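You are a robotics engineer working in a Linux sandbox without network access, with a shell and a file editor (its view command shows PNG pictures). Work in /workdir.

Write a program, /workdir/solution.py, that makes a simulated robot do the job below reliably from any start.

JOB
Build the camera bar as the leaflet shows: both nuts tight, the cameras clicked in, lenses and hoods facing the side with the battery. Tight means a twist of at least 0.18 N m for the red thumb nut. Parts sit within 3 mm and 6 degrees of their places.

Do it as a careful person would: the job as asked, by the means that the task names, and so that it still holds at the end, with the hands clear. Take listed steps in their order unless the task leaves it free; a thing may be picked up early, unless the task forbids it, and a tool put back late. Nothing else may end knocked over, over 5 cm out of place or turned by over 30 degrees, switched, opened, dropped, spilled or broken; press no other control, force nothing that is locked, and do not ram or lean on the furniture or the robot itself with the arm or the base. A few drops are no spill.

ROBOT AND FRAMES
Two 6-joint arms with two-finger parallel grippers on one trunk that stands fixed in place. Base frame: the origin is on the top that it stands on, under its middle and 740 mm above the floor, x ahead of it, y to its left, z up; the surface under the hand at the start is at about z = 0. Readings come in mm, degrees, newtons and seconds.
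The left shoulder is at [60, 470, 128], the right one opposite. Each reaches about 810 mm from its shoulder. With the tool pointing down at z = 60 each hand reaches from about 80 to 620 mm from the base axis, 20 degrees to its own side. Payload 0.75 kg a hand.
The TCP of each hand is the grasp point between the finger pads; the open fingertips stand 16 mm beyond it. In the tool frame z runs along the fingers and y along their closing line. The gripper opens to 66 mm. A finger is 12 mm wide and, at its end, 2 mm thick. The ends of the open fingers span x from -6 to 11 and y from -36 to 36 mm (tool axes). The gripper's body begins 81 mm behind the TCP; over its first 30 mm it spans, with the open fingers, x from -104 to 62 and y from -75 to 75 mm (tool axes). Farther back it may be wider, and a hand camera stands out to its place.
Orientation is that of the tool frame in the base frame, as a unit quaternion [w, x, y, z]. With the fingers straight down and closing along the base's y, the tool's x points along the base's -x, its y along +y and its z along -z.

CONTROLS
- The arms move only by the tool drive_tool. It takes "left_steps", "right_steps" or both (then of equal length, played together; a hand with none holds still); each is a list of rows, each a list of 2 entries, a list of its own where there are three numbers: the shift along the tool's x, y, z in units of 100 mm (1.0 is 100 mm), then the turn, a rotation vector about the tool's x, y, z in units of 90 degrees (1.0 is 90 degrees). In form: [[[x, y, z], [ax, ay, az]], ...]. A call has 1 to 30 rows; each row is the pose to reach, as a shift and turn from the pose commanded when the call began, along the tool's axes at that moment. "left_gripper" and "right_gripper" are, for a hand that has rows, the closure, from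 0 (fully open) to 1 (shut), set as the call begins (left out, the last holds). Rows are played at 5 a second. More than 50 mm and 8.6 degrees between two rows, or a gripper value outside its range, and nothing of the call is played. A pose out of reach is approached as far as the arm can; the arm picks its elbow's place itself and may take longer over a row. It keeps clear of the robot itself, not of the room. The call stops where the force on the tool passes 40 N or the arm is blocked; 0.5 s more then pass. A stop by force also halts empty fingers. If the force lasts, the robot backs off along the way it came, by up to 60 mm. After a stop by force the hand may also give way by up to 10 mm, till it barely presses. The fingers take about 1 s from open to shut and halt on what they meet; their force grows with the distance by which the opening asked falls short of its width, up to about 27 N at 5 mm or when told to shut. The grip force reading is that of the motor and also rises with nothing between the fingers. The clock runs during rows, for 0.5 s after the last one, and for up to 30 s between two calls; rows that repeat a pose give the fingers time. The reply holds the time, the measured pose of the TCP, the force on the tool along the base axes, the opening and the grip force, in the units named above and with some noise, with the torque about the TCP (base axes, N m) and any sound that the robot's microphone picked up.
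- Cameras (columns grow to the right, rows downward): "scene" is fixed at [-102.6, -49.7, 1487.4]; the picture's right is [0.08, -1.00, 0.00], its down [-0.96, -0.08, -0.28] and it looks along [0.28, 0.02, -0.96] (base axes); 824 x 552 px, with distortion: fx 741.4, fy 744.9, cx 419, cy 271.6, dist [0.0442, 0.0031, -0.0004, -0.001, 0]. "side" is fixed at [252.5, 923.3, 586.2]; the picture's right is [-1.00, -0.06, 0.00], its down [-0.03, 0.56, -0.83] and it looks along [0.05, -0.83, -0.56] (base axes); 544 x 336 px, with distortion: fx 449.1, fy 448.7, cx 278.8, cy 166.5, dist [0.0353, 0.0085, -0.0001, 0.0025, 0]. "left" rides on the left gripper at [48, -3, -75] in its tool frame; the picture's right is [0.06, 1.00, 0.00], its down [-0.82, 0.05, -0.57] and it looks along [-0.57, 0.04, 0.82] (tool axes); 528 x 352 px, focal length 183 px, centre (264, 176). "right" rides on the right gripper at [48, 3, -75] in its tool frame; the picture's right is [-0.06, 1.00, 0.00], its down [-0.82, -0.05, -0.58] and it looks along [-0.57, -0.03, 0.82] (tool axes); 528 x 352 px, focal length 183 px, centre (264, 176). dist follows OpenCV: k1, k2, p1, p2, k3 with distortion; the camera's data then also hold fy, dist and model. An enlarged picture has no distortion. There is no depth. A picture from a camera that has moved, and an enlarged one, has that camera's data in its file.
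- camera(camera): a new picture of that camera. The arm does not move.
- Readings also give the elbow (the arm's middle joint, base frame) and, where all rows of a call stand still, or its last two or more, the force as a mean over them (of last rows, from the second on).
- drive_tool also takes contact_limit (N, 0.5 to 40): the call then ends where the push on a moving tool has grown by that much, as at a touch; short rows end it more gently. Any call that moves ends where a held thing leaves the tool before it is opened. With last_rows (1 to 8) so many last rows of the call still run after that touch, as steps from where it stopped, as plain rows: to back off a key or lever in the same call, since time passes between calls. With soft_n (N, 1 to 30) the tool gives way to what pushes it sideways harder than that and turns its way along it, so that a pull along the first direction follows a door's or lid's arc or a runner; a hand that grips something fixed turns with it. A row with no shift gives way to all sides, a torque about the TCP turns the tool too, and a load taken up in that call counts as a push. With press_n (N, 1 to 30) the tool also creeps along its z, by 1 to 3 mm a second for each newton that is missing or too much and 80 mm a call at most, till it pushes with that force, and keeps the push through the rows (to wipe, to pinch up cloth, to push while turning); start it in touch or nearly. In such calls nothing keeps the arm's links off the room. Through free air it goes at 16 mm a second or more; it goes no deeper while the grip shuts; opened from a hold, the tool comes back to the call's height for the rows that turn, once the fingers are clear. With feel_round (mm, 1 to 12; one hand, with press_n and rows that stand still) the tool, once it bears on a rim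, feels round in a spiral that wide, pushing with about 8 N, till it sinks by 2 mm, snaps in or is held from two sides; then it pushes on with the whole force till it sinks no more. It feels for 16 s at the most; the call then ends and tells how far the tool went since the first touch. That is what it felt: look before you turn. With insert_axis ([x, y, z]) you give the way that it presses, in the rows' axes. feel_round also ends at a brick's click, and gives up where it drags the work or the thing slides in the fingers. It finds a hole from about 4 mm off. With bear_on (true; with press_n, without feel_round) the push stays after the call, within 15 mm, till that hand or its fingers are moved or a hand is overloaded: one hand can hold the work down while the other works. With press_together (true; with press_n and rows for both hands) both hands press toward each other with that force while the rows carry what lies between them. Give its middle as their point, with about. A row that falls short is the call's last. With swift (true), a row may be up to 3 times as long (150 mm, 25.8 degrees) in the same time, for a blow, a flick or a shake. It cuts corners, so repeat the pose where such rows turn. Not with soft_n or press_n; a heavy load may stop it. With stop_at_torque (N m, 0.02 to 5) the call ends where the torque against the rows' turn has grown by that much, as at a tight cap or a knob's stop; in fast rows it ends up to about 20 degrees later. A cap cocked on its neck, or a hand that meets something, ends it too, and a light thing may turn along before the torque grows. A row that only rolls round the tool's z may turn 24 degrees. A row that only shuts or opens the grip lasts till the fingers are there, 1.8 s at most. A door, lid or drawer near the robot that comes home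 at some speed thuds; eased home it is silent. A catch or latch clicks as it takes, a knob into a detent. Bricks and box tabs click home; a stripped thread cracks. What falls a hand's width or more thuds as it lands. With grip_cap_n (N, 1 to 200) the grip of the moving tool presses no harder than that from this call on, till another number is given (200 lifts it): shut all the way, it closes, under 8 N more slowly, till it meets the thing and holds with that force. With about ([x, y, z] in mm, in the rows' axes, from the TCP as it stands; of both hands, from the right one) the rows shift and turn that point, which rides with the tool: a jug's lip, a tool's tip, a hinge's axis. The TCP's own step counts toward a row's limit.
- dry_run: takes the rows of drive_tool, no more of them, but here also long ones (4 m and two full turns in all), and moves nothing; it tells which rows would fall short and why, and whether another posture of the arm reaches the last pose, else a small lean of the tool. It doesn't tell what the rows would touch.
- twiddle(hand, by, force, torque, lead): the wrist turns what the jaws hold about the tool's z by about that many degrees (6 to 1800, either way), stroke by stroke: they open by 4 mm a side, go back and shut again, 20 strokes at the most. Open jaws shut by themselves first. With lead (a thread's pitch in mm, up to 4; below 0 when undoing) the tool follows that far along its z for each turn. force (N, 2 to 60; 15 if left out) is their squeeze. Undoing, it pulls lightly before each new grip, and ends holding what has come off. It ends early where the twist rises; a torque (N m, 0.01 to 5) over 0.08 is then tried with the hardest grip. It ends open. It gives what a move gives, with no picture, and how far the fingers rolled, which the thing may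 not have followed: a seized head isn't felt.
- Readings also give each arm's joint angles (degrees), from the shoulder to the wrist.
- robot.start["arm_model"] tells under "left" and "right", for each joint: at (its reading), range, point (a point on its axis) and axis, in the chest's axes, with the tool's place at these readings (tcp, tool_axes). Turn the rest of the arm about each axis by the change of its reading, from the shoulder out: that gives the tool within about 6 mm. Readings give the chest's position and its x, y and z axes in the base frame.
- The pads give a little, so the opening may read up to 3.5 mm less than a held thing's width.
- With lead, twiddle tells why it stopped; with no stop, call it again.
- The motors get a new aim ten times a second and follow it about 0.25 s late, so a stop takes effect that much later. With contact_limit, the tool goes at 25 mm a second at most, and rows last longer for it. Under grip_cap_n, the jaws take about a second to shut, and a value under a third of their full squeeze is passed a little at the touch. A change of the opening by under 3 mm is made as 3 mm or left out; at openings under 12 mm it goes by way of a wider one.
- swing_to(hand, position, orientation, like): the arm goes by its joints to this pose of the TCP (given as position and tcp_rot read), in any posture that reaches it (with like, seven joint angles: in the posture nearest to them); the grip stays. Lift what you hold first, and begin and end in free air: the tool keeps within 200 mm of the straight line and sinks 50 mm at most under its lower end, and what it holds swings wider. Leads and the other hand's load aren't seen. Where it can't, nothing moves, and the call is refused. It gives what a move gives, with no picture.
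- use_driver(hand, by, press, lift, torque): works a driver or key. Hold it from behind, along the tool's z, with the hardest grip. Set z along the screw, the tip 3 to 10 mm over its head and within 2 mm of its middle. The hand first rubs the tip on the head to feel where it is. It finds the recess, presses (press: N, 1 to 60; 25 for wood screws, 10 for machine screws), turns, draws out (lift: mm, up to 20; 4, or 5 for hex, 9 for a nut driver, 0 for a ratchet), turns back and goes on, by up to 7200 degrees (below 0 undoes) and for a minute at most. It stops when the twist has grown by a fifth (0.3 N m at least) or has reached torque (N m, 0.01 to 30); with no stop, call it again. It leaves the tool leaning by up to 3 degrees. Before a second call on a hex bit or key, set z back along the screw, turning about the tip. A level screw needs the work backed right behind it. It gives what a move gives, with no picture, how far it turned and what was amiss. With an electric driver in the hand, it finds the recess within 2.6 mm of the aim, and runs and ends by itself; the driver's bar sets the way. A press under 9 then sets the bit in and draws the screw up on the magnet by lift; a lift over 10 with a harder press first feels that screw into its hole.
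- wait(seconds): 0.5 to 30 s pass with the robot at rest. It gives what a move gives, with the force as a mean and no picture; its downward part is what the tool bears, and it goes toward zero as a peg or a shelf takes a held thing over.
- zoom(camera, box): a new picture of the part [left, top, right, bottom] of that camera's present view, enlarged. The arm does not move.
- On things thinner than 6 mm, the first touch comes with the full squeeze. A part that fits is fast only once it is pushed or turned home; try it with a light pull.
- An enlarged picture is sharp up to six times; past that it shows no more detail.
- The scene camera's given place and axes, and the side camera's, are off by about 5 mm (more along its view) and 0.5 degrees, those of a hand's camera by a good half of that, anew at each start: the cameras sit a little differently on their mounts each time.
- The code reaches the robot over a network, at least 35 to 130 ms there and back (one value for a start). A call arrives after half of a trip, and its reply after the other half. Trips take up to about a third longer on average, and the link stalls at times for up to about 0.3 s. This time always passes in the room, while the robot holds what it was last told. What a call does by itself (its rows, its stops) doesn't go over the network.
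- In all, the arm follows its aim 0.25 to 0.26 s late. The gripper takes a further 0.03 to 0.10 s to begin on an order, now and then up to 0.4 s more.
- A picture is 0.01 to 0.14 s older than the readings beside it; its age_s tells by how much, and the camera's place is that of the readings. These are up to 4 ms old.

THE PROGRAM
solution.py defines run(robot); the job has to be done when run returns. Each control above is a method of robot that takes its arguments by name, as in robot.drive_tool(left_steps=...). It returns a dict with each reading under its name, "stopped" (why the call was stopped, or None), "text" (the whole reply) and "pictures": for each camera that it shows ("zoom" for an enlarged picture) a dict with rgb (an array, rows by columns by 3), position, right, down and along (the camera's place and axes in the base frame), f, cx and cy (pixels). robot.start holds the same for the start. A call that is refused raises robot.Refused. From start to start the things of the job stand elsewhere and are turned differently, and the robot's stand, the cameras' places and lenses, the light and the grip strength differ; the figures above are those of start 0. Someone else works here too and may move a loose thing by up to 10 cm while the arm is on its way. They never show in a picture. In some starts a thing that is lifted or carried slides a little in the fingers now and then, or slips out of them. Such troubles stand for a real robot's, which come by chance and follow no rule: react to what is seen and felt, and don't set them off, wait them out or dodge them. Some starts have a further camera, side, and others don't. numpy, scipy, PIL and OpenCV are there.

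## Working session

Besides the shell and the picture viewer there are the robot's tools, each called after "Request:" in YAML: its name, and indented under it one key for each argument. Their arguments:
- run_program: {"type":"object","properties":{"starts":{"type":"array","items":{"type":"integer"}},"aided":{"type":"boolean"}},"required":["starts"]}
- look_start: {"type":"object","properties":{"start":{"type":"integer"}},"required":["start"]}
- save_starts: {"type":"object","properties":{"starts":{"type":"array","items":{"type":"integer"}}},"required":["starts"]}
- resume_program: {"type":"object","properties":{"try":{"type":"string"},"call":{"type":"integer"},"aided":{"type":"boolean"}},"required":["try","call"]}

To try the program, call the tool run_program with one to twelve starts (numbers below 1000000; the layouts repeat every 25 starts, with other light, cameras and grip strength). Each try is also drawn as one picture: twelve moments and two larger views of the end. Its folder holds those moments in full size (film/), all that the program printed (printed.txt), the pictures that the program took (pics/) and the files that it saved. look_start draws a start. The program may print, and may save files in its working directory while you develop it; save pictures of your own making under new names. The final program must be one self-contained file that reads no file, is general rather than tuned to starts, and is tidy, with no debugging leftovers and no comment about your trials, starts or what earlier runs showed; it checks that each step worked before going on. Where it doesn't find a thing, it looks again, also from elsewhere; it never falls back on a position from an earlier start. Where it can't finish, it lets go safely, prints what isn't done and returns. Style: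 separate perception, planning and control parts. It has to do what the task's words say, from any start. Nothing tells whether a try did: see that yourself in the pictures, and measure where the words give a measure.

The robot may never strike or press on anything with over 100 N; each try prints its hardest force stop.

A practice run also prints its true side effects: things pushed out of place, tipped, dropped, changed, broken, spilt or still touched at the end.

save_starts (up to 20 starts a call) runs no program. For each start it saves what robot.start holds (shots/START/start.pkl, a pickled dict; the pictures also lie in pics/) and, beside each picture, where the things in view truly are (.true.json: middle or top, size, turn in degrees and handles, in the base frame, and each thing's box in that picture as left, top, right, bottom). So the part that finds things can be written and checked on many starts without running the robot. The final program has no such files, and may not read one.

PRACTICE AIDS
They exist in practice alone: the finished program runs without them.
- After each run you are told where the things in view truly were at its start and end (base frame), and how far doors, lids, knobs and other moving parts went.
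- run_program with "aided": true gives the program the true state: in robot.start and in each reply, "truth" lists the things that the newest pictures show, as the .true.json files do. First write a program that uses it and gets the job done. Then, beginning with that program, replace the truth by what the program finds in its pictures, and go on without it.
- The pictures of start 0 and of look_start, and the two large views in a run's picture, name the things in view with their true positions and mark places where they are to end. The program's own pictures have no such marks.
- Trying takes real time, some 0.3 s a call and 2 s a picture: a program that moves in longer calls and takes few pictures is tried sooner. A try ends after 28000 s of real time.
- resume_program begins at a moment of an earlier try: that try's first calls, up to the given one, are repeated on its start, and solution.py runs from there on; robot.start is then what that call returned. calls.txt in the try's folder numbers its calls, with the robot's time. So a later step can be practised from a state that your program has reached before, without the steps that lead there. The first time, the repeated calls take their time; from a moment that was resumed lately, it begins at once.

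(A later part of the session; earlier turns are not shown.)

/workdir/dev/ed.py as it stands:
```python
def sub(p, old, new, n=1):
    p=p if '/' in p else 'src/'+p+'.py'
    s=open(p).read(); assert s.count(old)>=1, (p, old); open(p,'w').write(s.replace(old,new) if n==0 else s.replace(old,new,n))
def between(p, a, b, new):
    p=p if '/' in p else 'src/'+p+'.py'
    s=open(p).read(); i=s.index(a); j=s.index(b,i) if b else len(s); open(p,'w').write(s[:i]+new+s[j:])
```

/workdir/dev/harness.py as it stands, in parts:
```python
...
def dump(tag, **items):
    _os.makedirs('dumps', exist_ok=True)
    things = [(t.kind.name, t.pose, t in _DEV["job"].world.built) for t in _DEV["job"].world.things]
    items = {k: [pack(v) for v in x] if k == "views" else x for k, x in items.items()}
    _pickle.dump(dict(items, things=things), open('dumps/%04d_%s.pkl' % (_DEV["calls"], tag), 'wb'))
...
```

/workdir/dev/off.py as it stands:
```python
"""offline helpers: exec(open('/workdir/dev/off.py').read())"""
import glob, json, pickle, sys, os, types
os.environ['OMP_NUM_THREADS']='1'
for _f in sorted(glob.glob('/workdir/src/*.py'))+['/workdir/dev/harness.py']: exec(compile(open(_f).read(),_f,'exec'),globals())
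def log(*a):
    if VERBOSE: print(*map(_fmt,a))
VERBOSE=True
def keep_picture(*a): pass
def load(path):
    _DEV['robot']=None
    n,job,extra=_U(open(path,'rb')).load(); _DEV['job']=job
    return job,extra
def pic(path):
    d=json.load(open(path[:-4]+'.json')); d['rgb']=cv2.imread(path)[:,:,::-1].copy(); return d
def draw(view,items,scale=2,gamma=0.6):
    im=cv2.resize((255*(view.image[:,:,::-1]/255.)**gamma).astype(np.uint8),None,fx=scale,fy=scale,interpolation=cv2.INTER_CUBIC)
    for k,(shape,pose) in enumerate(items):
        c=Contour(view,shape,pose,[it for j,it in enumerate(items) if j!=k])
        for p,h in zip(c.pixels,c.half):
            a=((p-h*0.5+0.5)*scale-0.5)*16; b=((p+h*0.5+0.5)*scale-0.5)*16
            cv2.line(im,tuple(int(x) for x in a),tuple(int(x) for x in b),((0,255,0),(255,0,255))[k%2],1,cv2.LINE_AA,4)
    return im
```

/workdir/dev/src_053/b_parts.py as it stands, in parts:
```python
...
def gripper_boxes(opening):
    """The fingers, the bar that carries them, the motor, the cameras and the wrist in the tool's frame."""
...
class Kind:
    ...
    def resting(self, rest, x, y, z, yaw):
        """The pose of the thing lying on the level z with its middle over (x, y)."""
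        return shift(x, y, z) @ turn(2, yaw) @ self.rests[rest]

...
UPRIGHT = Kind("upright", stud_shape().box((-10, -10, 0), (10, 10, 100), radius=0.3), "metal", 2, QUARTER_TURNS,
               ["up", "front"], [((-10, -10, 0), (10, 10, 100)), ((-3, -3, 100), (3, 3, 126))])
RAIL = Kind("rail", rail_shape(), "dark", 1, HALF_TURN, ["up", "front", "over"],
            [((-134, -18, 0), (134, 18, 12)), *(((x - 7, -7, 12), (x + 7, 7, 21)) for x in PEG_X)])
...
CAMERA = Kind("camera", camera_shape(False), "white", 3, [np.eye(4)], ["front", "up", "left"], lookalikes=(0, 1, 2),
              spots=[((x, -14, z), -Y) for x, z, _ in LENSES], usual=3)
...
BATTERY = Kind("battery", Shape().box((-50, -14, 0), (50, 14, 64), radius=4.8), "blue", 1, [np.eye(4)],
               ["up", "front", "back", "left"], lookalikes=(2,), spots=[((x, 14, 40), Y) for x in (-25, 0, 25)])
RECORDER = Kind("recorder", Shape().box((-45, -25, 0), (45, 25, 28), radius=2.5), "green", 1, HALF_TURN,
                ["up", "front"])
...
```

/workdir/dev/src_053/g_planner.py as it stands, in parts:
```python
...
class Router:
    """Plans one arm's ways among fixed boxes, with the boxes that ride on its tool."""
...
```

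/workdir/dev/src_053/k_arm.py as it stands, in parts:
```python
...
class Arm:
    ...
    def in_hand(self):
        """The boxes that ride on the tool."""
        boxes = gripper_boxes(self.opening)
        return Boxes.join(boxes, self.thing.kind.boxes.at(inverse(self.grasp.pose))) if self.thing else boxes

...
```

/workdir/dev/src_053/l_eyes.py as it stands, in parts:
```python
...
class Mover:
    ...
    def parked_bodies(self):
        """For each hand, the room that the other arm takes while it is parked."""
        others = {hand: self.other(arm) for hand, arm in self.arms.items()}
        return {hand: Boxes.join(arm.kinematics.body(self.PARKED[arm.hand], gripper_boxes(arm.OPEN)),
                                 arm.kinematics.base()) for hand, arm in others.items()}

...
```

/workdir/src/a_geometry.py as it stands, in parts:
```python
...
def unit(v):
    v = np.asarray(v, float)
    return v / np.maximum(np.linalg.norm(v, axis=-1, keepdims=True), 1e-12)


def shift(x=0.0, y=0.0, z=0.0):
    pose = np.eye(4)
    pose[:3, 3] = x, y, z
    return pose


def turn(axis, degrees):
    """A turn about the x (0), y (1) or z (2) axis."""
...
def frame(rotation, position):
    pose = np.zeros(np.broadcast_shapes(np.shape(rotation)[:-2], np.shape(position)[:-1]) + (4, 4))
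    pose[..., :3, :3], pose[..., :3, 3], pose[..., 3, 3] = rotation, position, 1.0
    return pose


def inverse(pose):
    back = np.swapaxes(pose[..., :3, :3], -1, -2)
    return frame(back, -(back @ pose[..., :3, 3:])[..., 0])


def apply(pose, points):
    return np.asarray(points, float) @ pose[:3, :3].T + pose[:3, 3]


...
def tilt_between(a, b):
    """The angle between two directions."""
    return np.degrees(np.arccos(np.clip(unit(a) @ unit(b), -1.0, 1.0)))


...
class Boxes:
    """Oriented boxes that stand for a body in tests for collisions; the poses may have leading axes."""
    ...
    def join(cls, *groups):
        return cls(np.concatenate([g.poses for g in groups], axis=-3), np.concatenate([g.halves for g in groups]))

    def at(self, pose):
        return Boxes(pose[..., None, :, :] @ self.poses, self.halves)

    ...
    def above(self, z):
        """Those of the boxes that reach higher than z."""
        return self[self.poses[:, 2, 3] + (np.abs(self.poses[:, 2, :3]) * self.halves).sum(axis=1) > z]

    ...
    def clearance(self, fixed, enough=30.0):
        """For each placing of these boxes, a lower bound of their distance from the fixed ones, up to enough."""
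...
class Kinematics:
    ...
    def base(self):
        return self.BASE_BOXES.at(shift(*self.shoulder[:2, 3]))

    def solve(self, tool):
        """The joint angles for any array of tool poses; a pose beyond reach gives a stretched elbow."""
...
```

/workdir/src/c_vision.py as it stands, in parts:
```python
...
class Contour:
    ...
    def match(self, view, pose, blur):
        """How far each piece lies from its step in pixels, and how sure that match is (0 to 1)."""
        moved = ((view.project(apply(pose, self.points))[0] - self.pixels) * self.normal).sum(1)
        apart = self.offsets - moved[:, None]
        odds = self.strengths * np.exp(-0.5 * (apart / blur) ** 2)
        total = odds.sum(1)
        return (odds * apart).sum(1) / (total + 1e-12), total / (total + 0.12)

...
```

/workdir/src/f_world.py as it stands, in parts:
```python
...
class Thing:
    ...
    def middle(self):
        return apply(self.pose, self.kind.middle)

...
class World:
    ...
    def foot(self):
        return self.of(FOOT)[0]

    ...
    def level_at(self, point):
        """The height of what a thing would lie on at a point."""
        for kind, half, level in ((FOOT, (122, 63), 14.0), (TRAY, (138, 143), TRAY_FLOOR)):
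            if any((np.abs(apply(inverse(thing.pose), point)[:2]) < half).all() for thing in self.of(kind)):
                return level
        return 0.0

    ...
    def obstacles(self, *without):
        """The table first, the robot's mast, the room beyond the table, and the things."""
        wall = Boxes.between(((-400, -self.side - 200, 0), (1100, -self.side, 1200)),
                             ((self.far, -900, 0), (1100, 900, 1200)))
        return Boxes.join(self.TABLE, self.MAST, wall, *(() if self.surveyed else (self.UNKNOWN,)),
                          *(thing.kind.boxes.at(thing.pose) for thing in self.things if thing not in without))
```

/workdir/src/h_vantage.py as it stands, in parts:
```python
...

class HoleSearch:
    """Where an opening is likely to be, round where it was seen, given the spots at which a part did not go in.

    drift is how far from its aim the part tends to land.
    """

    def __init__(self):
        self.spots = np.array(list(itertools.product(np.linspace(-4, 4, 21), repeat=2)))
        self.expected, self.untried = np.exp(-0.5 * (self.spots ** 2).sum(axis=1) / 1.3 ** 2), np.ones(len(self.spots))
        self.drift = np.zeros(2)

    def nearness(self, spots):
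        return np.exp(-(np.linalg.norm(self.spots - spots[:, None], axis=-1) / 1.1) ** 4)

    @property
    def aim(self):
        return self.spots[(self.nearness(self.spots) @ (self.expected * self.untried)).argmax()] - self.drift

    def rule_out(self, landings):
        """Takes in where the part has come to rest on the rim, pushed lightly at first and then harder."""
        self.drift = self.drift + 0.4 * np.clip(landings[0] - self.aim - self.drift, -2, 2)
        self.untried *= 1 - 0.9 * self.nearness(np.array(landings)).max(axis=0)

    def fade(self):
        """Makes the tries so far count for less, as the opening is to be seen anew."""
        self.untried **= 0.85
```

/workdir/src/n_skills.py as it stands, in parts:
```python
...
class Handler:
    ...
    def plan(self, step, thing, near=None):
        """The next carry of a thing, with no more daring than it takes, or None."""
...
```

```bash
cd /workdir && export OMP_NUM_THREADS=1 && cat > dev/t42.py <<'E'
exec(open('/workdir/dev/off.py').read())
import time,re,collections
VERBOSE=False
seed=int(sys.argv[1]); rnd=np.random.default_rng(seed)
states=[]
for d in sorted(glob.glob('/workdir/runs/05[156]_start*')):
    for l in open(d+'/log.txt'):
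        m=re.match(r'\s*(\d+) == checkpoint over (\w+)',l)
        if m: states.append((d+'/state/%s.pkl'%m.group(1), m.group(2)))
bad=[]; t0=time.time(); cnt=collections.Counter()
while time.time()-t0<float(sys.argv[2]):
    p,kind=states[rnd.integers(len(states))]
    try: job,(arm,step)=load(p)
    except Exception as e: continue
    w=job.world; thing=arm.thing; k=thing.kind; arm.thing=arm.grasp=None
    for t in w.things: vars(t).setdefault('familiar',True)
    obst=w.obstacles(thing)
    for _ in range(200):
        x,y=w.foot.middle[:2]+rnd.normal(0,130,2)
        if not 30<x<640 or abs(y)>600: continue
        rest=list(k.rests)[rnd.integers(len(k.rests))]
        if k is UPRIGHT: rest='front'
        if k is RAIL and rest=='over': rest='up'
        pose=k.resting(rest,x,y,w.level_at((x,y,0)),rnd.uniform(0,360))
        if k is CAMERA and rnd.random()<.5: pose=pose@k.lookalikes[2]
        if k.boxes.at(shift(z=1.5)@pose).clearance(Boxes.join(obst,*(a.base() for a in w.kinematics.values())))>0: break
    else: continue
    thing.pose=pose; thing.level=w.level_at((x,y,0)); thing.votes[:]=0
    if k not in (CAMERA,BATTERY): thing.votes[1:]=-2.5
    tr=job.handler.plan(step,thing)
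    cnt[k.name,tr is not None]+=1
    if tr is None: bad.append((p,pose,thing.level)); print(k.name,rest,p.split('/')[3],apply(inverse(w.foot.pose),thing.middle).round(),thing.middle.round(),flush=True)
print(sorted(cnt.items()))
pickle.dump(bad,open('/workdir/dev/bad%d.pkl'%seed,'wb'))
E
python3 dev/t42.py 1 500 > /tmp/a1.txt 2>&1 & python3 dev/t42.py 2 500 > /tmp/a2.txt 2>&1; wait; cat /tmp/a1.txt /tmp/a2.txt
```

```text
Still running in the background as job /tmp/bash_jobs.1000/c5550a1aa7b9 (pid 21373).
```

```bash
cd /workdir; cat /tmp/bash_jobs.1000/c5550a1aa7b9/rc; ps aux | grep t42 | head; cat /tmp/a1.txt /tmp/a2.txt; ls dev/bad*.pkl
```

```text
0
agent    21571  0.0  0.0   4320  2652 ?        S    02:35   0:00 grep t42
camera up 051_start108 [11. 34. 44.] [296. -44.  45.]
cradle left 051_start123 [144.  83.  30.] [490.  46.  29.]
cradle front 051_start106 [-18.  28.  32.] [282.  65.  31.]
recorder up 051_start109 [ 99. 106.  14.] [159. -67.  14.]
rail front 055_start203 [ -18. -127.   18.] [312.  54.  18.]
nut front 051_start106 [99. 19. 27.] [390.  19.  27.]
[(('battery', True), 2), (('camera', False), 1), (('camera', True), 8), (('cradle', False), 2), (('cradle', True), 8), (('hood', True), 8), (('nut', False), 1), (('nut', True), 3), (('rail', False), 1), (('recorder', False), 1), (('upright', True), 5)]
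rail front 055_start304 [174. -21.  18.] [ 122. -103.   18.]
recorder front 056_start300 [-11.  53.  39.] [351.  12.  39.]
recorder front 055_start302 [-220.   85.   29.] [427. 198.  29.]
recorder front 056_start300 [-102.  125.   27.] [257.  81.  25.]
rail front 051_start112 [-102. -139.   18.] [190. 110.  18.]
[(('battery', True), 5), (('camera', True), 7), (('cradle', True), 12), (('hood', True), 6), (('nut', True), 6), (('rail', False), 2), (('rail', True), 1), (('recorder', False), 3), (('recorder', True), 4), (('upright', True), 5)]
dev/bad1.pkl
dev/bad2.pkl
```

```bash
cd /workdir && export OMP_NUM_THREADS=1 && cp -r src dev/src_056 && python3 - <<'E'
exec(open('dev/ed.py').read())
sub('h_vantage', '''class HoleSearch:''', '''def slides_of(thing, obstacles):
    """Free shifts of a thing on its level, those first that leave it most room or would tip it onto its bottom."""
    bottom, boxes = thing.middle[2] - thing.kind.height(thing.pose) / 2, thing.kind.boxes.at(thing.pose)
    fixed, ways = obstacles.above(bottom + 4), np.array([turn(2, angle)[:3, 0] for angle in range(0, 360, 15)])
    slides = ways * np.arange(10, 101, 10)[:, None, None]
    room = boxes.at(frame(np.eye(3), slides)).clearance(fixed)
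    free = np.minimum.accumulate(room) > np.clip(boxes.clearance(fixed), -4, 3) - 1
    slides, ends = slides[2::2][free[2::2]], thing.middle + slides[2::2][free[2::2]]
    column = Boxes.between(((-10, -10, 0), (10, 10, 300))).at(frame(np.eye(3), ends))
    beyond = np.linalg.norm(ends - np.clip(ends, (140, -400, 0), (460, 400, 300)), axis=1)
    return slides[np.argsort(beyond + 60 * unit(slides) @ thing.pose[:3, 2] - column.clearance(fixed, 120.0))]


def shoving(router, thing, slide):
    """The poses at which the shut fingers come down behind a thing, begin a slide and end it, or None."""
    boxes, way, height = thing.kind.boxes.at(thing.pose), unit(slide), thing.kind.height(thing.pose)
    inside = Boxes.between(((-1, -1, -1), (1, 1, 1))).at(frame(np.eye(3), thing.middle - np.outer(range(150), way)))
    side = thing.middle - way * np.flatnonzero(inside.clearance(boxes) < 0).max(initial=0)
    tips = np.array([shift(*side - gap * way + (height / 2 - low) * Z) for gap in (11, 19, 27) for low in (7, 12)])
    spins = np.array([turn(2, yaw) @ turn(1, 180 + lean) @ turn(2, roll) @ shift(z=-16)
                      for lean in (0, 20, 35, 50, 62) for yaw in range(0, 360, 30) for roll in range(0, 360, 90)])
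    tools = (tips @ spins[:, None]).reshape(-1, 4, 4)
    moves = [shift(*share * (slide + 11 * way)) @ tools for share in (0, 0.33, 0.67, 1)]
    keys = np.array([tools @ shift(z=-45), *moves, moves[-1] @ shift(z=-45)])
    joints = router.kinematics.solve(keys)
    good = (router.kinematics.room(joints) > 3).all(axis=0) & (router.in_hand.at(keys[:2]).clearance(boxes) > 3).all(0)
    good[good] = (router.clearance(joints[:, good], 3.0) > 2).all(axis=0)
    return keys[[0, 1, 4], good.argmax()] if good.any() else None


class HoleSearch:''')
E
cat > dev/t43.py <<'E'
exec(open('/workdir/dev/off.py').read())
import time
VERBOSE=False
bad=sum((pickle.load(open(f,'rb')) for f in sorted(glob.glob('/workdir/dev/bad*.pkl'))),[])
for p,pose,level in bad[int(sys.argv[1])::int(sys.argv[2])]:
    job,(arm,step)=load(p); w=job.world; thing=arm.thing; k=thing.kind; arm.thing=arm.grasp=None
    thing.pose,thing.level=pose,level; thing.votes[:]=0
    if k not in (CAMERA,BATTERY): thing.votes[1:]=-2.5
    out=[k.name, pose[2,:3].round(), apply(inverse(w.foot.pose),thing.middle).round()]
    for rep in range(3):
        t=time.time(); found=None
        slides=slides_of(thing, Boxes.join(w.obstacles(thing), *(a.base() for a in w.kinematics.values())))
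        for n,(slide,arm) in enumerate(itertools.product(slides, job.arms.values())):
            router=Router(arm.kinematics, gripper_boxes(0.0), Boxes.join(w.obstacles(thing), job.mover.parked_bodies()[arm.hand]))
            tools=shoving(router,thing,slide)
            if tools is not None: found=slide; break
        out+=['|',len(slides),n if len(slides) else None,'%.1fs'%(time.time()-t)]
        if found is None: out.append('NO SHOVE'); break
        thing.pose=shift(*found)@thing.pose; thing.level=w.level_at(thing.middle); thing.pose=thing.levelled
        out+=[found.round(), 'lean %.0f'%tilt_between(tools[1][:3,2],-Z), 'tip %.1f'%(-unit(found)@pose[:3,2])]
        if k in (RAIL,RECORDER) and abs(pose[2,2])<0.5: break
        if job.handler.plan(step,thing): out.append('OK'); break
    print(*out,flush=True)
E
timeout 550 python3 dev/t43.py 0 2 > /tmp/a1.txt 2>&1 & timeout 550 python3 dev/t43.py 1 2 > /tmp/a2.txt 2>&1; wait; cat /tmp/a1.txt /tmp/a2.txt
```

```text
camera [0. 0. 1.] [11. 34. 44.] | 14 18 3.8s [ -0. -30.   0.] lean 50 tip 0.0 OK
cradle [0. 1. 0.] [-18.  28.  32.] | 8 3 0.9s [61. 35.  0.] lean 50 tip 0.0 OK
rail [0. 1. 0.] [ -18. -127.   18.] | 29 0 0.1s [-29.  -8.   0.] lean 0 tip 0.4
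rail [0. 1. 0.] [174. -21.  18.] | 13 0 0.1s [ 26. -15.   0.] lean 20 tip 0.8
recorder [0. 1. 0.] [-220.   85.   29.] | 35 0 0.3s [30.  0.  0.] lean 0 tip 0.9
rail [0. 1. 0.] [-102. -139.   18.] | 11 0 0.1s [-21.  21.   0.] lean 20 tip 0.3
cradle [1. 0. 0.] [144.  83.  30.] | 24 4 0.5s [  8. -29.   0.] lean 20 tip 0.3 | 18 8 0.7s [ -0. -30.   0.] lean 35 tip 0.0 | 22 27 2.2s [ 0. 50.  0.] lean 35 tip -0.0
recorder [0. 0. 1.] [ 99. 106.  14.] | 38 1 0.4s [ 68. -18.   0.] lean 20 tip 0.0 | 32 1 0.5s [30.  0.  0.] lean 0 tip 0.0 | 33 1 0.4s [29.  8.  0.] lean 0 tip 0.0
nut [0. 1. 0.] [99. 19. 27.] | 32 11 2.1s [ 0. 50.  0.] lean 50 tip -0.2 OK
recorder [0. 1. 0.] [-11.  53.  39.] | 24 23 3.2s [ 8. 29.  0.] lean 62 tip 1.0
recorder [0. 1. 0.] [-102.  125.   27.] | 69 0 0.2s [  8. -29.   0.] lean 0 tip 1.0
```

```bash
cd /workdir && wc -l src/*.py && diff -rq src dev/src_056; cat dev/build.sh; ls runs | tail -12
```

```text
   379 src/a_geometry.py
   224 src/b_parts.py
   441 src/c_vision.py
    74 src/d_calibration.py
   191 src/e_survey.py
   210 src/f_world.py
   331 src/g_planner.py
   130 src/h_vantage.py
   217 src/k_arm.py
   126 src/l_eyes.py
   313 src/m_scout.py
   478 src/n_skills.py
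    81 src/z_job.py
  3195 total
Files src/h_vantage.py and dev/src_056/h_vantage.py differ
#!/bin/bash
# build.sh [json options] : development build ; build.sh final : without the DEV lines
cd /workdir
if [ "$1" = final ]; then cat src/*.py | grep -v '# DEV$' > solution.py
else echo "${1:-{\}}" > dev/options.json; cat src/*.py dev/harness.py > solution.py; fi
python3 -m py_compile solution.py && wc -l solution.py
055_start300
055_start302
055_start304
055_start306
056_start300
056_start304
056_start306
056_start307
056_start308
056_start309
056_start310
056_start312
```

```bash
cd /workdir && cat src/n_skills.py
```

```text
# ======================================================================================
# CONTROL: taking, carrying and fitting parts
# ======================================================================================

class Handler:
    """Brings a part into a hand in such a way that it can be built in.

    intent is the hand and pose last made for, and fumbles counts the mishaps since the last part was taken.
    """

    def __init__(self, world, mover, scout):
        self.world, self.mover, self.scout, self.arms = world, mover, scout, mover.arms
        self.intent, self.fumbles = None, 0

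    def holder(self, thing):
        return next((arm for arm in self.arms.values() if arm.thing is thing), None)

    def plan(self, step, thing, near=None):
        """The next carry of a thing, with no more daring than it takes, or None."""
        arm, parked, transfer = self.holder(thing), self.mover.parked_bodies(), None
        for daring in range(2 if arm else 3):
            planner = GraspPlanner(self.world, thing, step, parked, arm and (arm.hand, arm.grasp), daring)
            transfer = min(filter(None, (transfer, planner.plan(near))), key=lambda plan: plan.cost, default=None)
            if transfer and transfer.cost < 13:
                break
        log("  plan", thing.kind.name, thing.middle, describe(transfer))  # DEV
        if arm and not transfer:
            self.unload(arm)
            raise Mishap(f"the {thing.kind.name} could not be used as it was held")
        return transfer

    def clear_way(self, step):
        """Sets aside the parts of later steps that a hand still holds, or that would be hemmed in by then."""
        later = [thing for thing in self.world.loose(*PARTS) if thing.kind is not step.kind]
        parked = self.mover.parked_bodies()
        for thing in sorted(later, key=lambda thing: not self.holder(thing)):
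            vetted, thing.vetted, own = thing.vetted, True, self.world.last_step(thing.kind)
            if self.holder(thing) or not vetted and GraspPlanner(self.world, thing, own, parked).hemmed_in():
                self.set_aside(thing)

    def set_aside(self, thing):
        """Moves a part of a later step to a free spot, if that can be done; tells whether it has."""
        step = self.world.last_step(thing.kind)
        transfer = self.plan(step, thing)
        if transfer and transfer.start is not None:
            transfer = self.approach(step, thing, transfer)
            if self.pick(self.arms[transfer.hand], thing, transfer):
                transfer = self.plan(step, thing)
        if transfer:
            self.set_down(self.arms[transfer.hand], transfer.end)
        return bool(transfer)

    def choose(self, step):
        """The part to be built in next, with its first carry: one that is held or badly seated, or else the easiest."""
        things, place = self.world.loose(step.kind), apply(self.world.place_of(step), step.kind.middle)
        things = ([thing for thing in things if self.holder(thing)]
                  or [thing for thing in things if np.linalg.norm(thing.middle - place) < 35] or things)
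        plans = [(thing, self.plan(step, thing)) for thing in things]
        if not any(transfer for _, transfer in plans):
            plans = [(thing, self.plan(step, thing)) for thing in things if self.scout.visit(thing)]
        if any(transfer for _, transfer in plans):
            return min((plan for plan in plans if plan[1]), key=lambda plan: plan[1].cost)
        points = [place] + [thing.middle for thing in things]
        neighbours = [(np.linalg.norm(other.middle - point), other) for point in points
                      for other in self.world.loose(*PARTS) if other.kind is not step.kind]
        for distance, other in sorted(neighbours, key=lambda entry: entry[0]):
            if distance < 150 and self.set_aside(other):
                break
        raise Mishap(f"no {step.kind.name} can be taken as things lie")

    def fetch(self, step):
        """Tells the arm that holds a part for the step, and the pose at which it can let the part go."""
        thing, transfer = self.choose(step)
        for _ in range(8):
            slid = transfer.start is None
            if not slid:
                transfer = self.approach(step, thing, transfer)
                slid = self.pick(self.arms[transfer.hand], thing, transfer)
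            arm, unsure = self.arms[transfer.hand], len(thing.options) > 1
            if unsure:
                self.scout.show(arm)
            if unsure or slid:
                transfer = self.plan(step, thing)
            if transfer.last:
                return arm, transfer.end
            self.set_down(arm, transfer.end)
            transfer = self.plan(step, thing)
            if transfer is None:
                break
        raise Mishap(f"the {thing.kind.name} cannot be turned as it is needed")

    def approach(self, step, thing, transfer):
        """Takes the open hand over a thing and plans anew with what its camera shows, till the plan stands."""
        for _ in range(5):
            arm, tool = self.arms[transfer.hand], transfer.start @ transfer.grasp.pose
            self.intent = arm.hand, tool
            self.mover.park(self.mover.other(arm))
            router = self.mover.router(arm, transfer.grasp.opening)
            line = arm.kinematics.solve(np.array([tool @ shift(z=-back) for back in (42, 56, 70, 84)]))
            free = np.cumprod(np.r_[True, ((arm.kinematics.room(line) > 1) & (router.clearance(line) > 6))[1:]])
            if not self.mover.go(arm, line[free.sum() - 1], transfer.grasp.opening):
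                raise Mishap(f"there is no way to the {thing.kind.name}")
            self.scout.inspect(arm, thing)
            transfer = self.plan(step, thing, self.intent)
            if transfer is None:
                break
            if transfer.hand == arm.hand and is_near(tool, transfer.start @ transfer.grasp.pose, 12, 12):
                return transfer
        raise Mishap(f"the {thing.kind.name} cannot be taken as it lies")

    def pick(self, arm, thing, transfer):
        """Takes and lifts a thing; tells whether it sits in the hand in a way that calls for a new plan."""
        grasp, thing.pose = transfer.grasp, thing.kind.alike(thing.pose, transfer.start)
        skew = inverse(thing.pose) @ transfer.start
        self.move(arm, transfer.start @ grasp.pose @ shift(z=-42), pace=20, opening=grasp.opening)
        before = thing.pose
        self.scout.inspect(arm, thing)
        if gap_between(before, thing.pose)[1] > 45:
            raise Mishap(f"the {thing.kind.name} is not as it was")
        tool = thing.pose @ skew @ grasp.pose
        self.move(arm, tool @ shift(z=-30), tool @ shift(z=-1))
        arm.settle(tool, PINCH, 1.3, 1.0, 2)
        if gap_between(tool, arm.pose)[0] > 7:
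            raise Mishap(f"the hand does not get to the {thing.kind.name}")
        width = arm.grip(0.0)
        log("  grip", width, grasp.width, twist_between(tool, arm.pose))  # DEV
        if abs(width - grasp.width) > 4.2:
            raise Mishap(f"the fingers did not shut on the {thing.kind.name}")
        arm.thing, arm.grasp, self.fumbles = thing, Grasp(inverse(thing.pose @ skew) @ arm.pose, grasp.width), 0
        arm.grasp.pose[:3, 3] -= arm.grasp.pose[:3, 1] * (arm.grasp.pose[:3, 1] @ (arm.grasp.pose - grasp.pose)[:3, 3])
        self.move(arm, shift(z=Station.RISE) @ arm.pose, pace=9)
        self.check_grip(arm)
        self.scout.check_held(arm)
        over_end = arm.kinematics.solve(shift(z=Station.RISE) @ transfer.end @ arm.grasp.pose)
        return not is_near(grasp.pose, arm.grasp.pose, 3, 5) or arm.kinematics.room(over_end) < 0

    @staticmethod
    def check_grip(arm):
        if not arm.holds:
            raise Mishap(f"the {arm.thing.kind.name} has slipped out of the hand")

    @staticmethod
    def move(arm, *targets, **options):
        stopped = arm.line(*targets, **options)
        if stopped:
            raise Mishap(f"the {arm.hand} hand was stopped ({stopped})")

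    def carry(self, arm, pose, rise):
        """Takes the held thing to so many mm over a pose."""
        self.intent = arm.hand, pose @ arm.grasp.pose
        if not self.mover.go(arm, arm.kinematics.solve(shift(z=rise) @ pose @ arm.grasp.pose)):
            raise Mishap(f"there is no way for the {arm.thing.kind.name}")
        self.check_grip(arm)

    def set_down(self, arm, pose):
        thing = arm.thing
        self.carry(arm, pose, Station.RISE)
        pose = pose @ self.scout.check_held(arm)
        tool = pose @ arm.grasp.pose
        self.move(arm, shift(z=6) @ tool)
        self.move(arm, shift(z=-1.5) @ tool, pace=5)
        thing.level = apply(pose, thing.kind.middle)[2] - thing.kind.height(pose) / 2
        self.let_go(arm)
        self.draw_back(arm, 42, 56, 70)
        self.scout.inspect(arm, thing)

    def unload(self, arm):
        """Puts down what a hand holds, however it sits there; it has to be found anew."""
        thing = arm.thing
        tool = unloading(self.mover.router(arm), thing.kind.boxes.at(inverse(arm.grasp.pose)), self.world.spots(40))
        if tool is None:
            raise Mishap(f"there is no room to put the {thing.kind.name} down")
        self.carry(arm, tool @ inverse(arm.grasp.pose), 40)
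        arm.line(tool, pace=6, free=False, contact_limit=15)
        self.world.lose(self.let_go(arm))
        self.draw_back(arm, 56)

    @staticmethod
    def let_go(arm):
        """Opens the fingers; tells the thing that they held."""
        thing, grasp, arm.thing, arm.grasp = arm.thing, arm.grasp, None, None
        thing.pose = arm.pose @ inverse(grasp.pose)
        arm.grip(grasp.opening)
        return thing

    def draw_back(self, arm, *distances):
        """Takes the open hand back along its fingers, by the first of some distances at which it is clear."""
        targets = np.array([arm.pose @ shift(z=-distance) for distance in distances])
        joints = arm.kinematics.solve(targets)
        clearances = self.mover.router(arm).clearance(joints, 9.0)
        target = targets[np.where(arm.kinematics.room(joints) > 0, clearances, -99).argmax()]
        for _ in range(3):
            arm.sync()
            self.move(arm, target)
            log("  drawn back", targets.tolist().index(target.tolist()), twist_between(target, arm.pose))  # DEV
            if gap_between(target, arm.pose)[0] < 9:
                return
            arm.synced = False
        raise Mishap(f"the {arm.hand} hand does not come back")

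    def back_off(self, arm):
        """After a mishap, takes a hand clear of what it has met; it keeps what it still holds, and nothing else."""
        arm.synced = False
        if arm.thing:
            arm.grip(0.0)
            if arm.holds:
                arm.thing.pose = arm.pose @ inverse(arm.grasp.pose)
            else:
                self.world.drop(self.let_go(arm))
        elif arm.value("finger_force") > 5:
            arm.grip(arm.opening + 10)
        if arm.pose[2, 3] < 320:
            arm.unstretch()
            ways = [shift(z=36) @ arm.pose, arm.pose @ shift(z=-40)][::1 if arm.thing else -1]
            ways.append(arm.kinematics.forward(arm.joints + (0, -4, 0, 0, 4, 0)))
            joints = arm.kinematics.solve(np.array(ways))
            router = self.mover.router(arm)
            least = min(router.clearance(arm.joints), 3.0) - 1
            good = (arm.kinematics.room(joints) > -2) & (router.clearance(joints) > least)
            if good.any():
                arm.sync()
                arm.line(ways[good.argmax()], pace=9)

    def recover(self):
        """Takes the hands clear after a mishap; a part is put down after its second one, to be taken anew."""
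        if self.intent:
            self.world.shunned.append(self.intent)
        self.fumbles += 1
        for arm in self.arms.values():
            self.back_off(arm)
        for arm in self.arms.values():
            if arm.thing and self.fumbles % 2 == 0:
                self.unload(arm)


class Fitter:
    """Puts a held part in its place, and makes it fast there."""

    PITCH, TIGHT, TIGHT_ENOUGH = 1.0, 0.34, 0.27

    def __init__(self, world, scout, handler):
        self.world, self.scout, self.handler, self.mover = world, scout, handler, handler.mover

    def fit(self, arm, step, end):
        thing, clicks = arm.thing, arm.link.clicks
        self.handler.carry(arm, self.world.gate_of(step) @ end, step.depth + 10)
        checkpoint("over " + step.kind.name, (arm, step))  # DEV
        if step.gate:
            self.pass_gate(arm, step)
        self.insert(arm, step)
        if step.kind is CAMERA and arm.link.clicks == clicks:
            arm.press(16, 24, 30, 30)
        clicked = step.kind is CAMERA and arm.link.clicks > clicks
        held, grasp = arm.pose, arm.grasp
        self.handler.let_go(arm)
        if clicked:
            thing.pose, step.thing, step.fast = self.world.place_of(step), thing, True
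        self.lay_flat(arm, step.kind, held)
        if step.gate:
            self.handler.draw_back(arm, Station.CLEAR)
            self.handler.move(arm, self.world.gate_of(step) @ arm.pose, pace=6)
        else:
            self.handler.draw_back(arm, Station.CLEAR, 48, 62)
        if not clicked and not self.scout.find_at_place(arm, step, thing):
            self.world.forget(thing)
            raise Mishap(f"the {step.kind.name} is not at its place")
        if not clicked and not self.accept(step, thing):
            self.take_back(arm, step, thing, grasp)
            raise Mishap(f"the {step.kind.name} does not sit right")

    def adopt(self, step):
        """Takes a part that has dropped into its place for built in, if a close look bears that out; tells if so."""
        for thing in self.world.loose(step.kind):
            place = step.kind.alike(self.world.place_of(step), thing.pose)
            if is_near(place, thing.pose, 20, 25) and len(thing.options) == 1 and not self.handler.holder(thing):
                arm = self.scout.go_over(thing)
                return bool(arm) and self.scout.find_at_place(arm, step, thing) and self.accept(step, thing)
        return False

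    def pass_gate(self, arm, step):
        """Lines the hand up in front of the place, and takes it in slowly."""
        for _ in range(2):
            tool = shift(z=step.depth + 8) @ self.scout.take_aim(arm, step)
            arm.settle(self.world.gate_of(step) @ tool, -80 * Z)
        log("  gate", self.mover.router(arm).clearance(arm.kinematics.solve(np.array([tool, shift(z=-20) @ tool]))))  # DEV
        self.handler.move(arm, tool, pace=6)

    def lay_flat(self, arm, kind, held):
        """Nudges a part that was tipped forward in the hand at the pose held, so that it sinks into its pocket."""
        along, back = self.world.foot.pose[:3, :2].T
        if kind is RECORDER:
            self.handler.move(arm, shift(*-7 * back) @ held, held, pace=4, free=False)
        if kind is BATTERY:
            swung = nudged(held @ shift(z=-85), np.r_[0, 0, 0, 7.5 * along]) @ shift(z=85)
            self.handler.move(arm, swung, pace=4, free=False)
            arm.grip(58.0)

    def accept(self, step, thing):
        """Takes a part that has been found at its place for built in, if it sits as it should; tells if it does."""
        place = thing.kind.alike(self.world.place_of(step), thing.pose)
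        off = twist_between(np.eye(4), inverse(place) @ thing.pose)
        aside, above = 2.2 if step.kind is HOOD else 3.5, 8.0 if step.kind is NUT else 4.5
        if np.hypot(*off[:2]) > aside or off[2] > step.proud + above or (np.abs(off[3:]) > 5.5).any():
            return False
        thing.pose = place @ nudged(shift(z=step.proud), np.clip(off * (1, 1, 0, 0, 0, 1), -1.5, 1.5))
        step.thing, step.fast = thing, not step.proud
        return True

    def take_back(self, arm, step, thing, grasp):
        """Grips a part as before if it hangs on its pocket's wall, where the bar leaves room for no other grasp."""
        entry = thing.kind.alike(self.world.place_of(step) @ step.entry, thing.pose)
        if step.kind in (RECORDER, BATTERY) and is_near(entry, thing.pose, 12, 14):
            tool = shift(*thing.middle - apply(entry, thing.kind.middle)) @ entry @ grasp.pose
            self.handler.move(arm, tool @ shift(z=-Station.CLEAR), tool, pace=6)
            arm.thing, arm.grasp = thing, grasp
            arm.grip(0.0)

    def make_fast(self, step):
        if step.kind is NUT:
            self.tighten(step)
        else:
            self.click_in(step)
        step.thing.pose, step.fast = shift(z=-step.proud) @ step.thing.pose, True

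    def lookout(self, arm, step, tool):
        """Where the hand stands to take aim: over the place, or with a nut so far back that the stud shows."""
        over = shift(z=step.depth + 10) @ tool
        back = shift(*-19 * unit(tool[:3, 0] * (1, 1, 0))) @ over
        joints = arm.kinematics.solve(back)
        free = step.kind is NUT and arm.kinematics.room(joints) > 1 and self.mover.router(arm).clearance(joints) > 2
        return back if free else over

    def line_up(self, arm, step):
        """Holds the part in line with its place; tells the tool's pose that seats it."""
        for _ in range(4):
            tool = self.scout.take_aim(arm, step)
            lookout, point = self.lookout(arm, step, tool), apply(inverse(arm.grasp.pose), (0, 0, 0))
            miss = np.hypot(*(apply(lookout, point) - apply(arm.pose, point))[:2])
            turned = gap_between(tool, arm.pose)[1]
            log("  line up", miss, turned)  # DEV
            if miss < 2.5 and turned < 2:
                break
            self.handler.move(arm, lookout)
        return tool

    def enter(self, arm, step):
        """Lowers the part till it goes in; where it lands on a rim instead, it is lifted and tried a little aside.

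        As that may shift what it lands on, it is aimed anew every few tries. Tells the tool's pose that seats it.
        """
        hole = HoleSearch()
        for _ in range(7):
            tool = self.line_up(arm, step)
            point = apply(inverse(arm.grasp.pose), (0, 0, 0))
            for _ in range(3):
                aim, landings = shift(*hole.aim) @ tool, []
                self.handler.move(arm, shift(z=step.depth + 5) @ aim, pace=7)
                arm.settle(shift(z=step.depth + 4.5) @ aim, point)
                for deep in (4, 7):
                    self.handler.move(arm, shift(z=step.depth - deep) @ aim, pace=4, free=False)
                    landed = apply(arm.pose, point) - apply(tool, point)
                    log("  landed", hole.aim, landed - step.depth * Z, arm.force)  # DEV
                    if landed[2] < step.depth - 3:
                        return shift(*landed[:2]) @ tool
                    landings.append(landed[:2])
                hole.rule_out(landings)
            hole.fade()
            self.handler.move(arm, shift(z=step.depth + 10) @ tool, pace=7)
        raise Mishap(f"the {step.kind.name} does not go in")

    def insert(self, arm, step):
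        """Lowers the part into its place, square with the foot; a cradle or hood that binds drops once it is let go."""
        seat = self.enter(arm, step) @ inverse(arm.grasp.pose)
        if step.snug:
            seat = self.world.place_of(step) @ shift(y=-step.snug) @ step.entry
            height = min(step.depth - 4, (arm.pose @ inverse(arm.grasp.pose) - seat)[2, 3] - 1)
            self.handler.move(arm, shift(z=height) @ seat @ arm.grasp.pose, pace=4, free=False)
        if step.kind in (CRADLE, CAMERA, HOOD):
            seat = frame(step.kind.alike(self.world.foot.pose @ step.place, seat)[:3, :3], seat[:3, 3])
        above = {NUT: 4, BATTERY: 0}.get(step.kind, -4)
        self.handler.move(arm, shift(z=above) @ seat @ arm.grasp.pose, pace=5, free=False)
        if step.kind is not NUT and self.way_left(arm, step) > 4.5:
            arm.press(12)
            if self.way_left(arm, step) > (0.8 * step.depth if step.kind in (CRADLE, HOOD) else 4.5):
                raise Mishap(f"the {step.kind.name} does not go down")

    def way_left(self, arm, step):
        """How far the held part is seen to be above where it is to be let go."""
        miss = twist_between(self.scout.take_aim(arm, step) @ inverse(arm.grasp.pose), arm.thing.pose)
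        log("  down", miss, arm.force)  # DEV
        return miss[2] - step.proud

    def click_in(self, step):
        """Presses a camera home with the tips of the shut fingers."""
        camera = step.thing
        holds = [shift(z=CAMERA.size[2]) @ turn(2, yaw) @ turn(1, 180 + lean) @ shift(z=-16)
                 for lean in (0, 10, 20, 30, 38, 45, 52) for yaw in range(0, 360, 30)]
        tools = camera.pose @ np.array(holds)
        for arm in self.mover.nearest_first(camera.middle):
            router = Router(arm.kinematics, gripper_boxes(0.0), self.world.obstacles(camera))
            joints = arm.kinematics.solve(np.array([shift(z=40) @ tools, shift(z=-5) @ tools]))
            good = np.flatnonzero(((arm.kinematics.room(joints) > 4) & (router.clearance(joints) > 4)).all(axis=0))
            if len(good) and self.mover.go(arm, joints[0, good[0]], 40.0):
                self.scout.find_build(self.scout.site_views(arm, step))
                clicks, tool = arm.link.clicks, camera.pose @ holds[good[0]]
                self.handler.move(arm, shift(z=15) @ tool, opening=0.0)
                self.handler.move(arm, tool, pace=5, free=False)
                arm.press(16, 24, 30, 30)
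                self.handler.draw_back(arm, 30)
                if arm.link.clicks > clicks:
                    return
        raise Mishap("the camera does not click in")

    def plan_stroke(self, step, opening):
        """The arm that is to turn a nut, and the joint angles along its stroke."""
        place, plans = shift(*step.thing.pose[:2, 3], self.world.place_of(step)[2, 3]), []
        for arm in self.mover.nearest_first(place[:3, 3]):
            obstacles = Boxes.join(self.world.obstacles(step.thing), self.mover.parked_bodies()[arm.hand])
            plans.append((arm, nut_stroke(Router(arm.kinematics, gripper_boxes(opening), obstacles), place)))
        return max(plans, key=lambda plan: min(len(plan[1]), 24))

    def tighten(self, step):
        """Runs a nut down its stud, stroke by stroke, and pulls it tight; a leaning hand runs it with a lighter grip.

        A twist that comes long before the nut can be down is only taken for a bind, unless it comes again and again.
        """
        opening = 36.0
        arm, stroke = self.plan_stroke(step, opening)
        log("  stroke", arm.hand, len(stroke), stroke[0] if len(stroke) else None)  # DEV
        if len(stroke) < 4 or not self.mover.go(
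                arm, arm.kinematics.solve(arm.kinematics.forward(stroke[0]) @ shift(z=-30)), opening):
            raise Mishap("there is no way to the nut")
        before = self.world.place_of(step)
        self.scout.find_build(self.scout.site_views(arm, step))
        tools = shift(*(self.world.place_of(step) - before)[:3, 3]) @ arm.kinematics.forward(stroke)
        stroke, force = arm.kinematics.solve(tools), 200.0 if tilt_between(tools[0, :3, 2], -Z) < 5 else 13.0
        square = int(np.abs(stroke[:-3, 5] + 10).argmin())
        self.handler.move(arm, tools[0], pace=7)
        for _ in range(500 // len(stroke)):
            self.grip_nut(arm, stroke[0], force)
            snug = arm.follow([stroke[1:] - stroke[0] + arm.joints], 48.0, free=False, stop_at_torque=0.12)
            log("  turned", arm.value("width"), twist_between(tools[0] @ shift(*PINCH), arm.pose @ shift(*PINCH)), snug)  # DEV
            step.turns += (arm.joints[5] - stroke[0, 5]) / 360 + 0.3 * bool(snug)
            self.wind_back(arm, stroke[square if snug else 0, 5], opening)
            if snug:
                self.grip_nut(arm, stroke[square])
                if self.pull_tight(arm) and step.turns > 0.8 * step.proud / self.PITCH:
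                    arm.grip(opening)
                    self.handler.move(arm, arm.pose @ shift(z=-30))
                    return
                self.wind_back(arm, stroke[0, 5], opening)
        raise Mishap("the nut does not get tight")

    @staticmethod
    def grip_nut(arm, joints, force=200.0):
        arm.settle(arm.kinematics.forward(joints), PINCH, 1.0, 1.8, 3)
        arm.rest()
        if abs(arm.grip(0.0, force) - 24.5) > 4:
            raise Mishap("the fingers did not shut on the nut")

    @staticmethod
    def wind_back(arm, roll, opening):
        """Opens the fingers and rolls them back to an angle of the last joint."""
        arm.grip(opening)
        arm.sync()
        if arm.follow([np.r_[arm.joints[:5], roll]], 60.0):
            raise Mishap("the hand met something beside the nut")

    def pull_tight(self, arm):
        """Rolls the hand on in small steps, till the twist is ample or the fingers slip; tells if it was enough."""
        twists = [0.0]
        while len(twists) < 17 and np.mean(twists[-2:]) < self.TIGHT:
            arm.play([arm.aim @ turn(2, 3)] * 3)
            twists.append(-arm.pose[:3, 2] @ arm.value("ft_torque"))
        log("  twists", np.array(twists))  # DEV
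        return np.mean(twists[-2:]) > self.TIGHT or np.convolve(twists, np.ones(3) / 3).max() > self.TIGHT_ENOUGH
```

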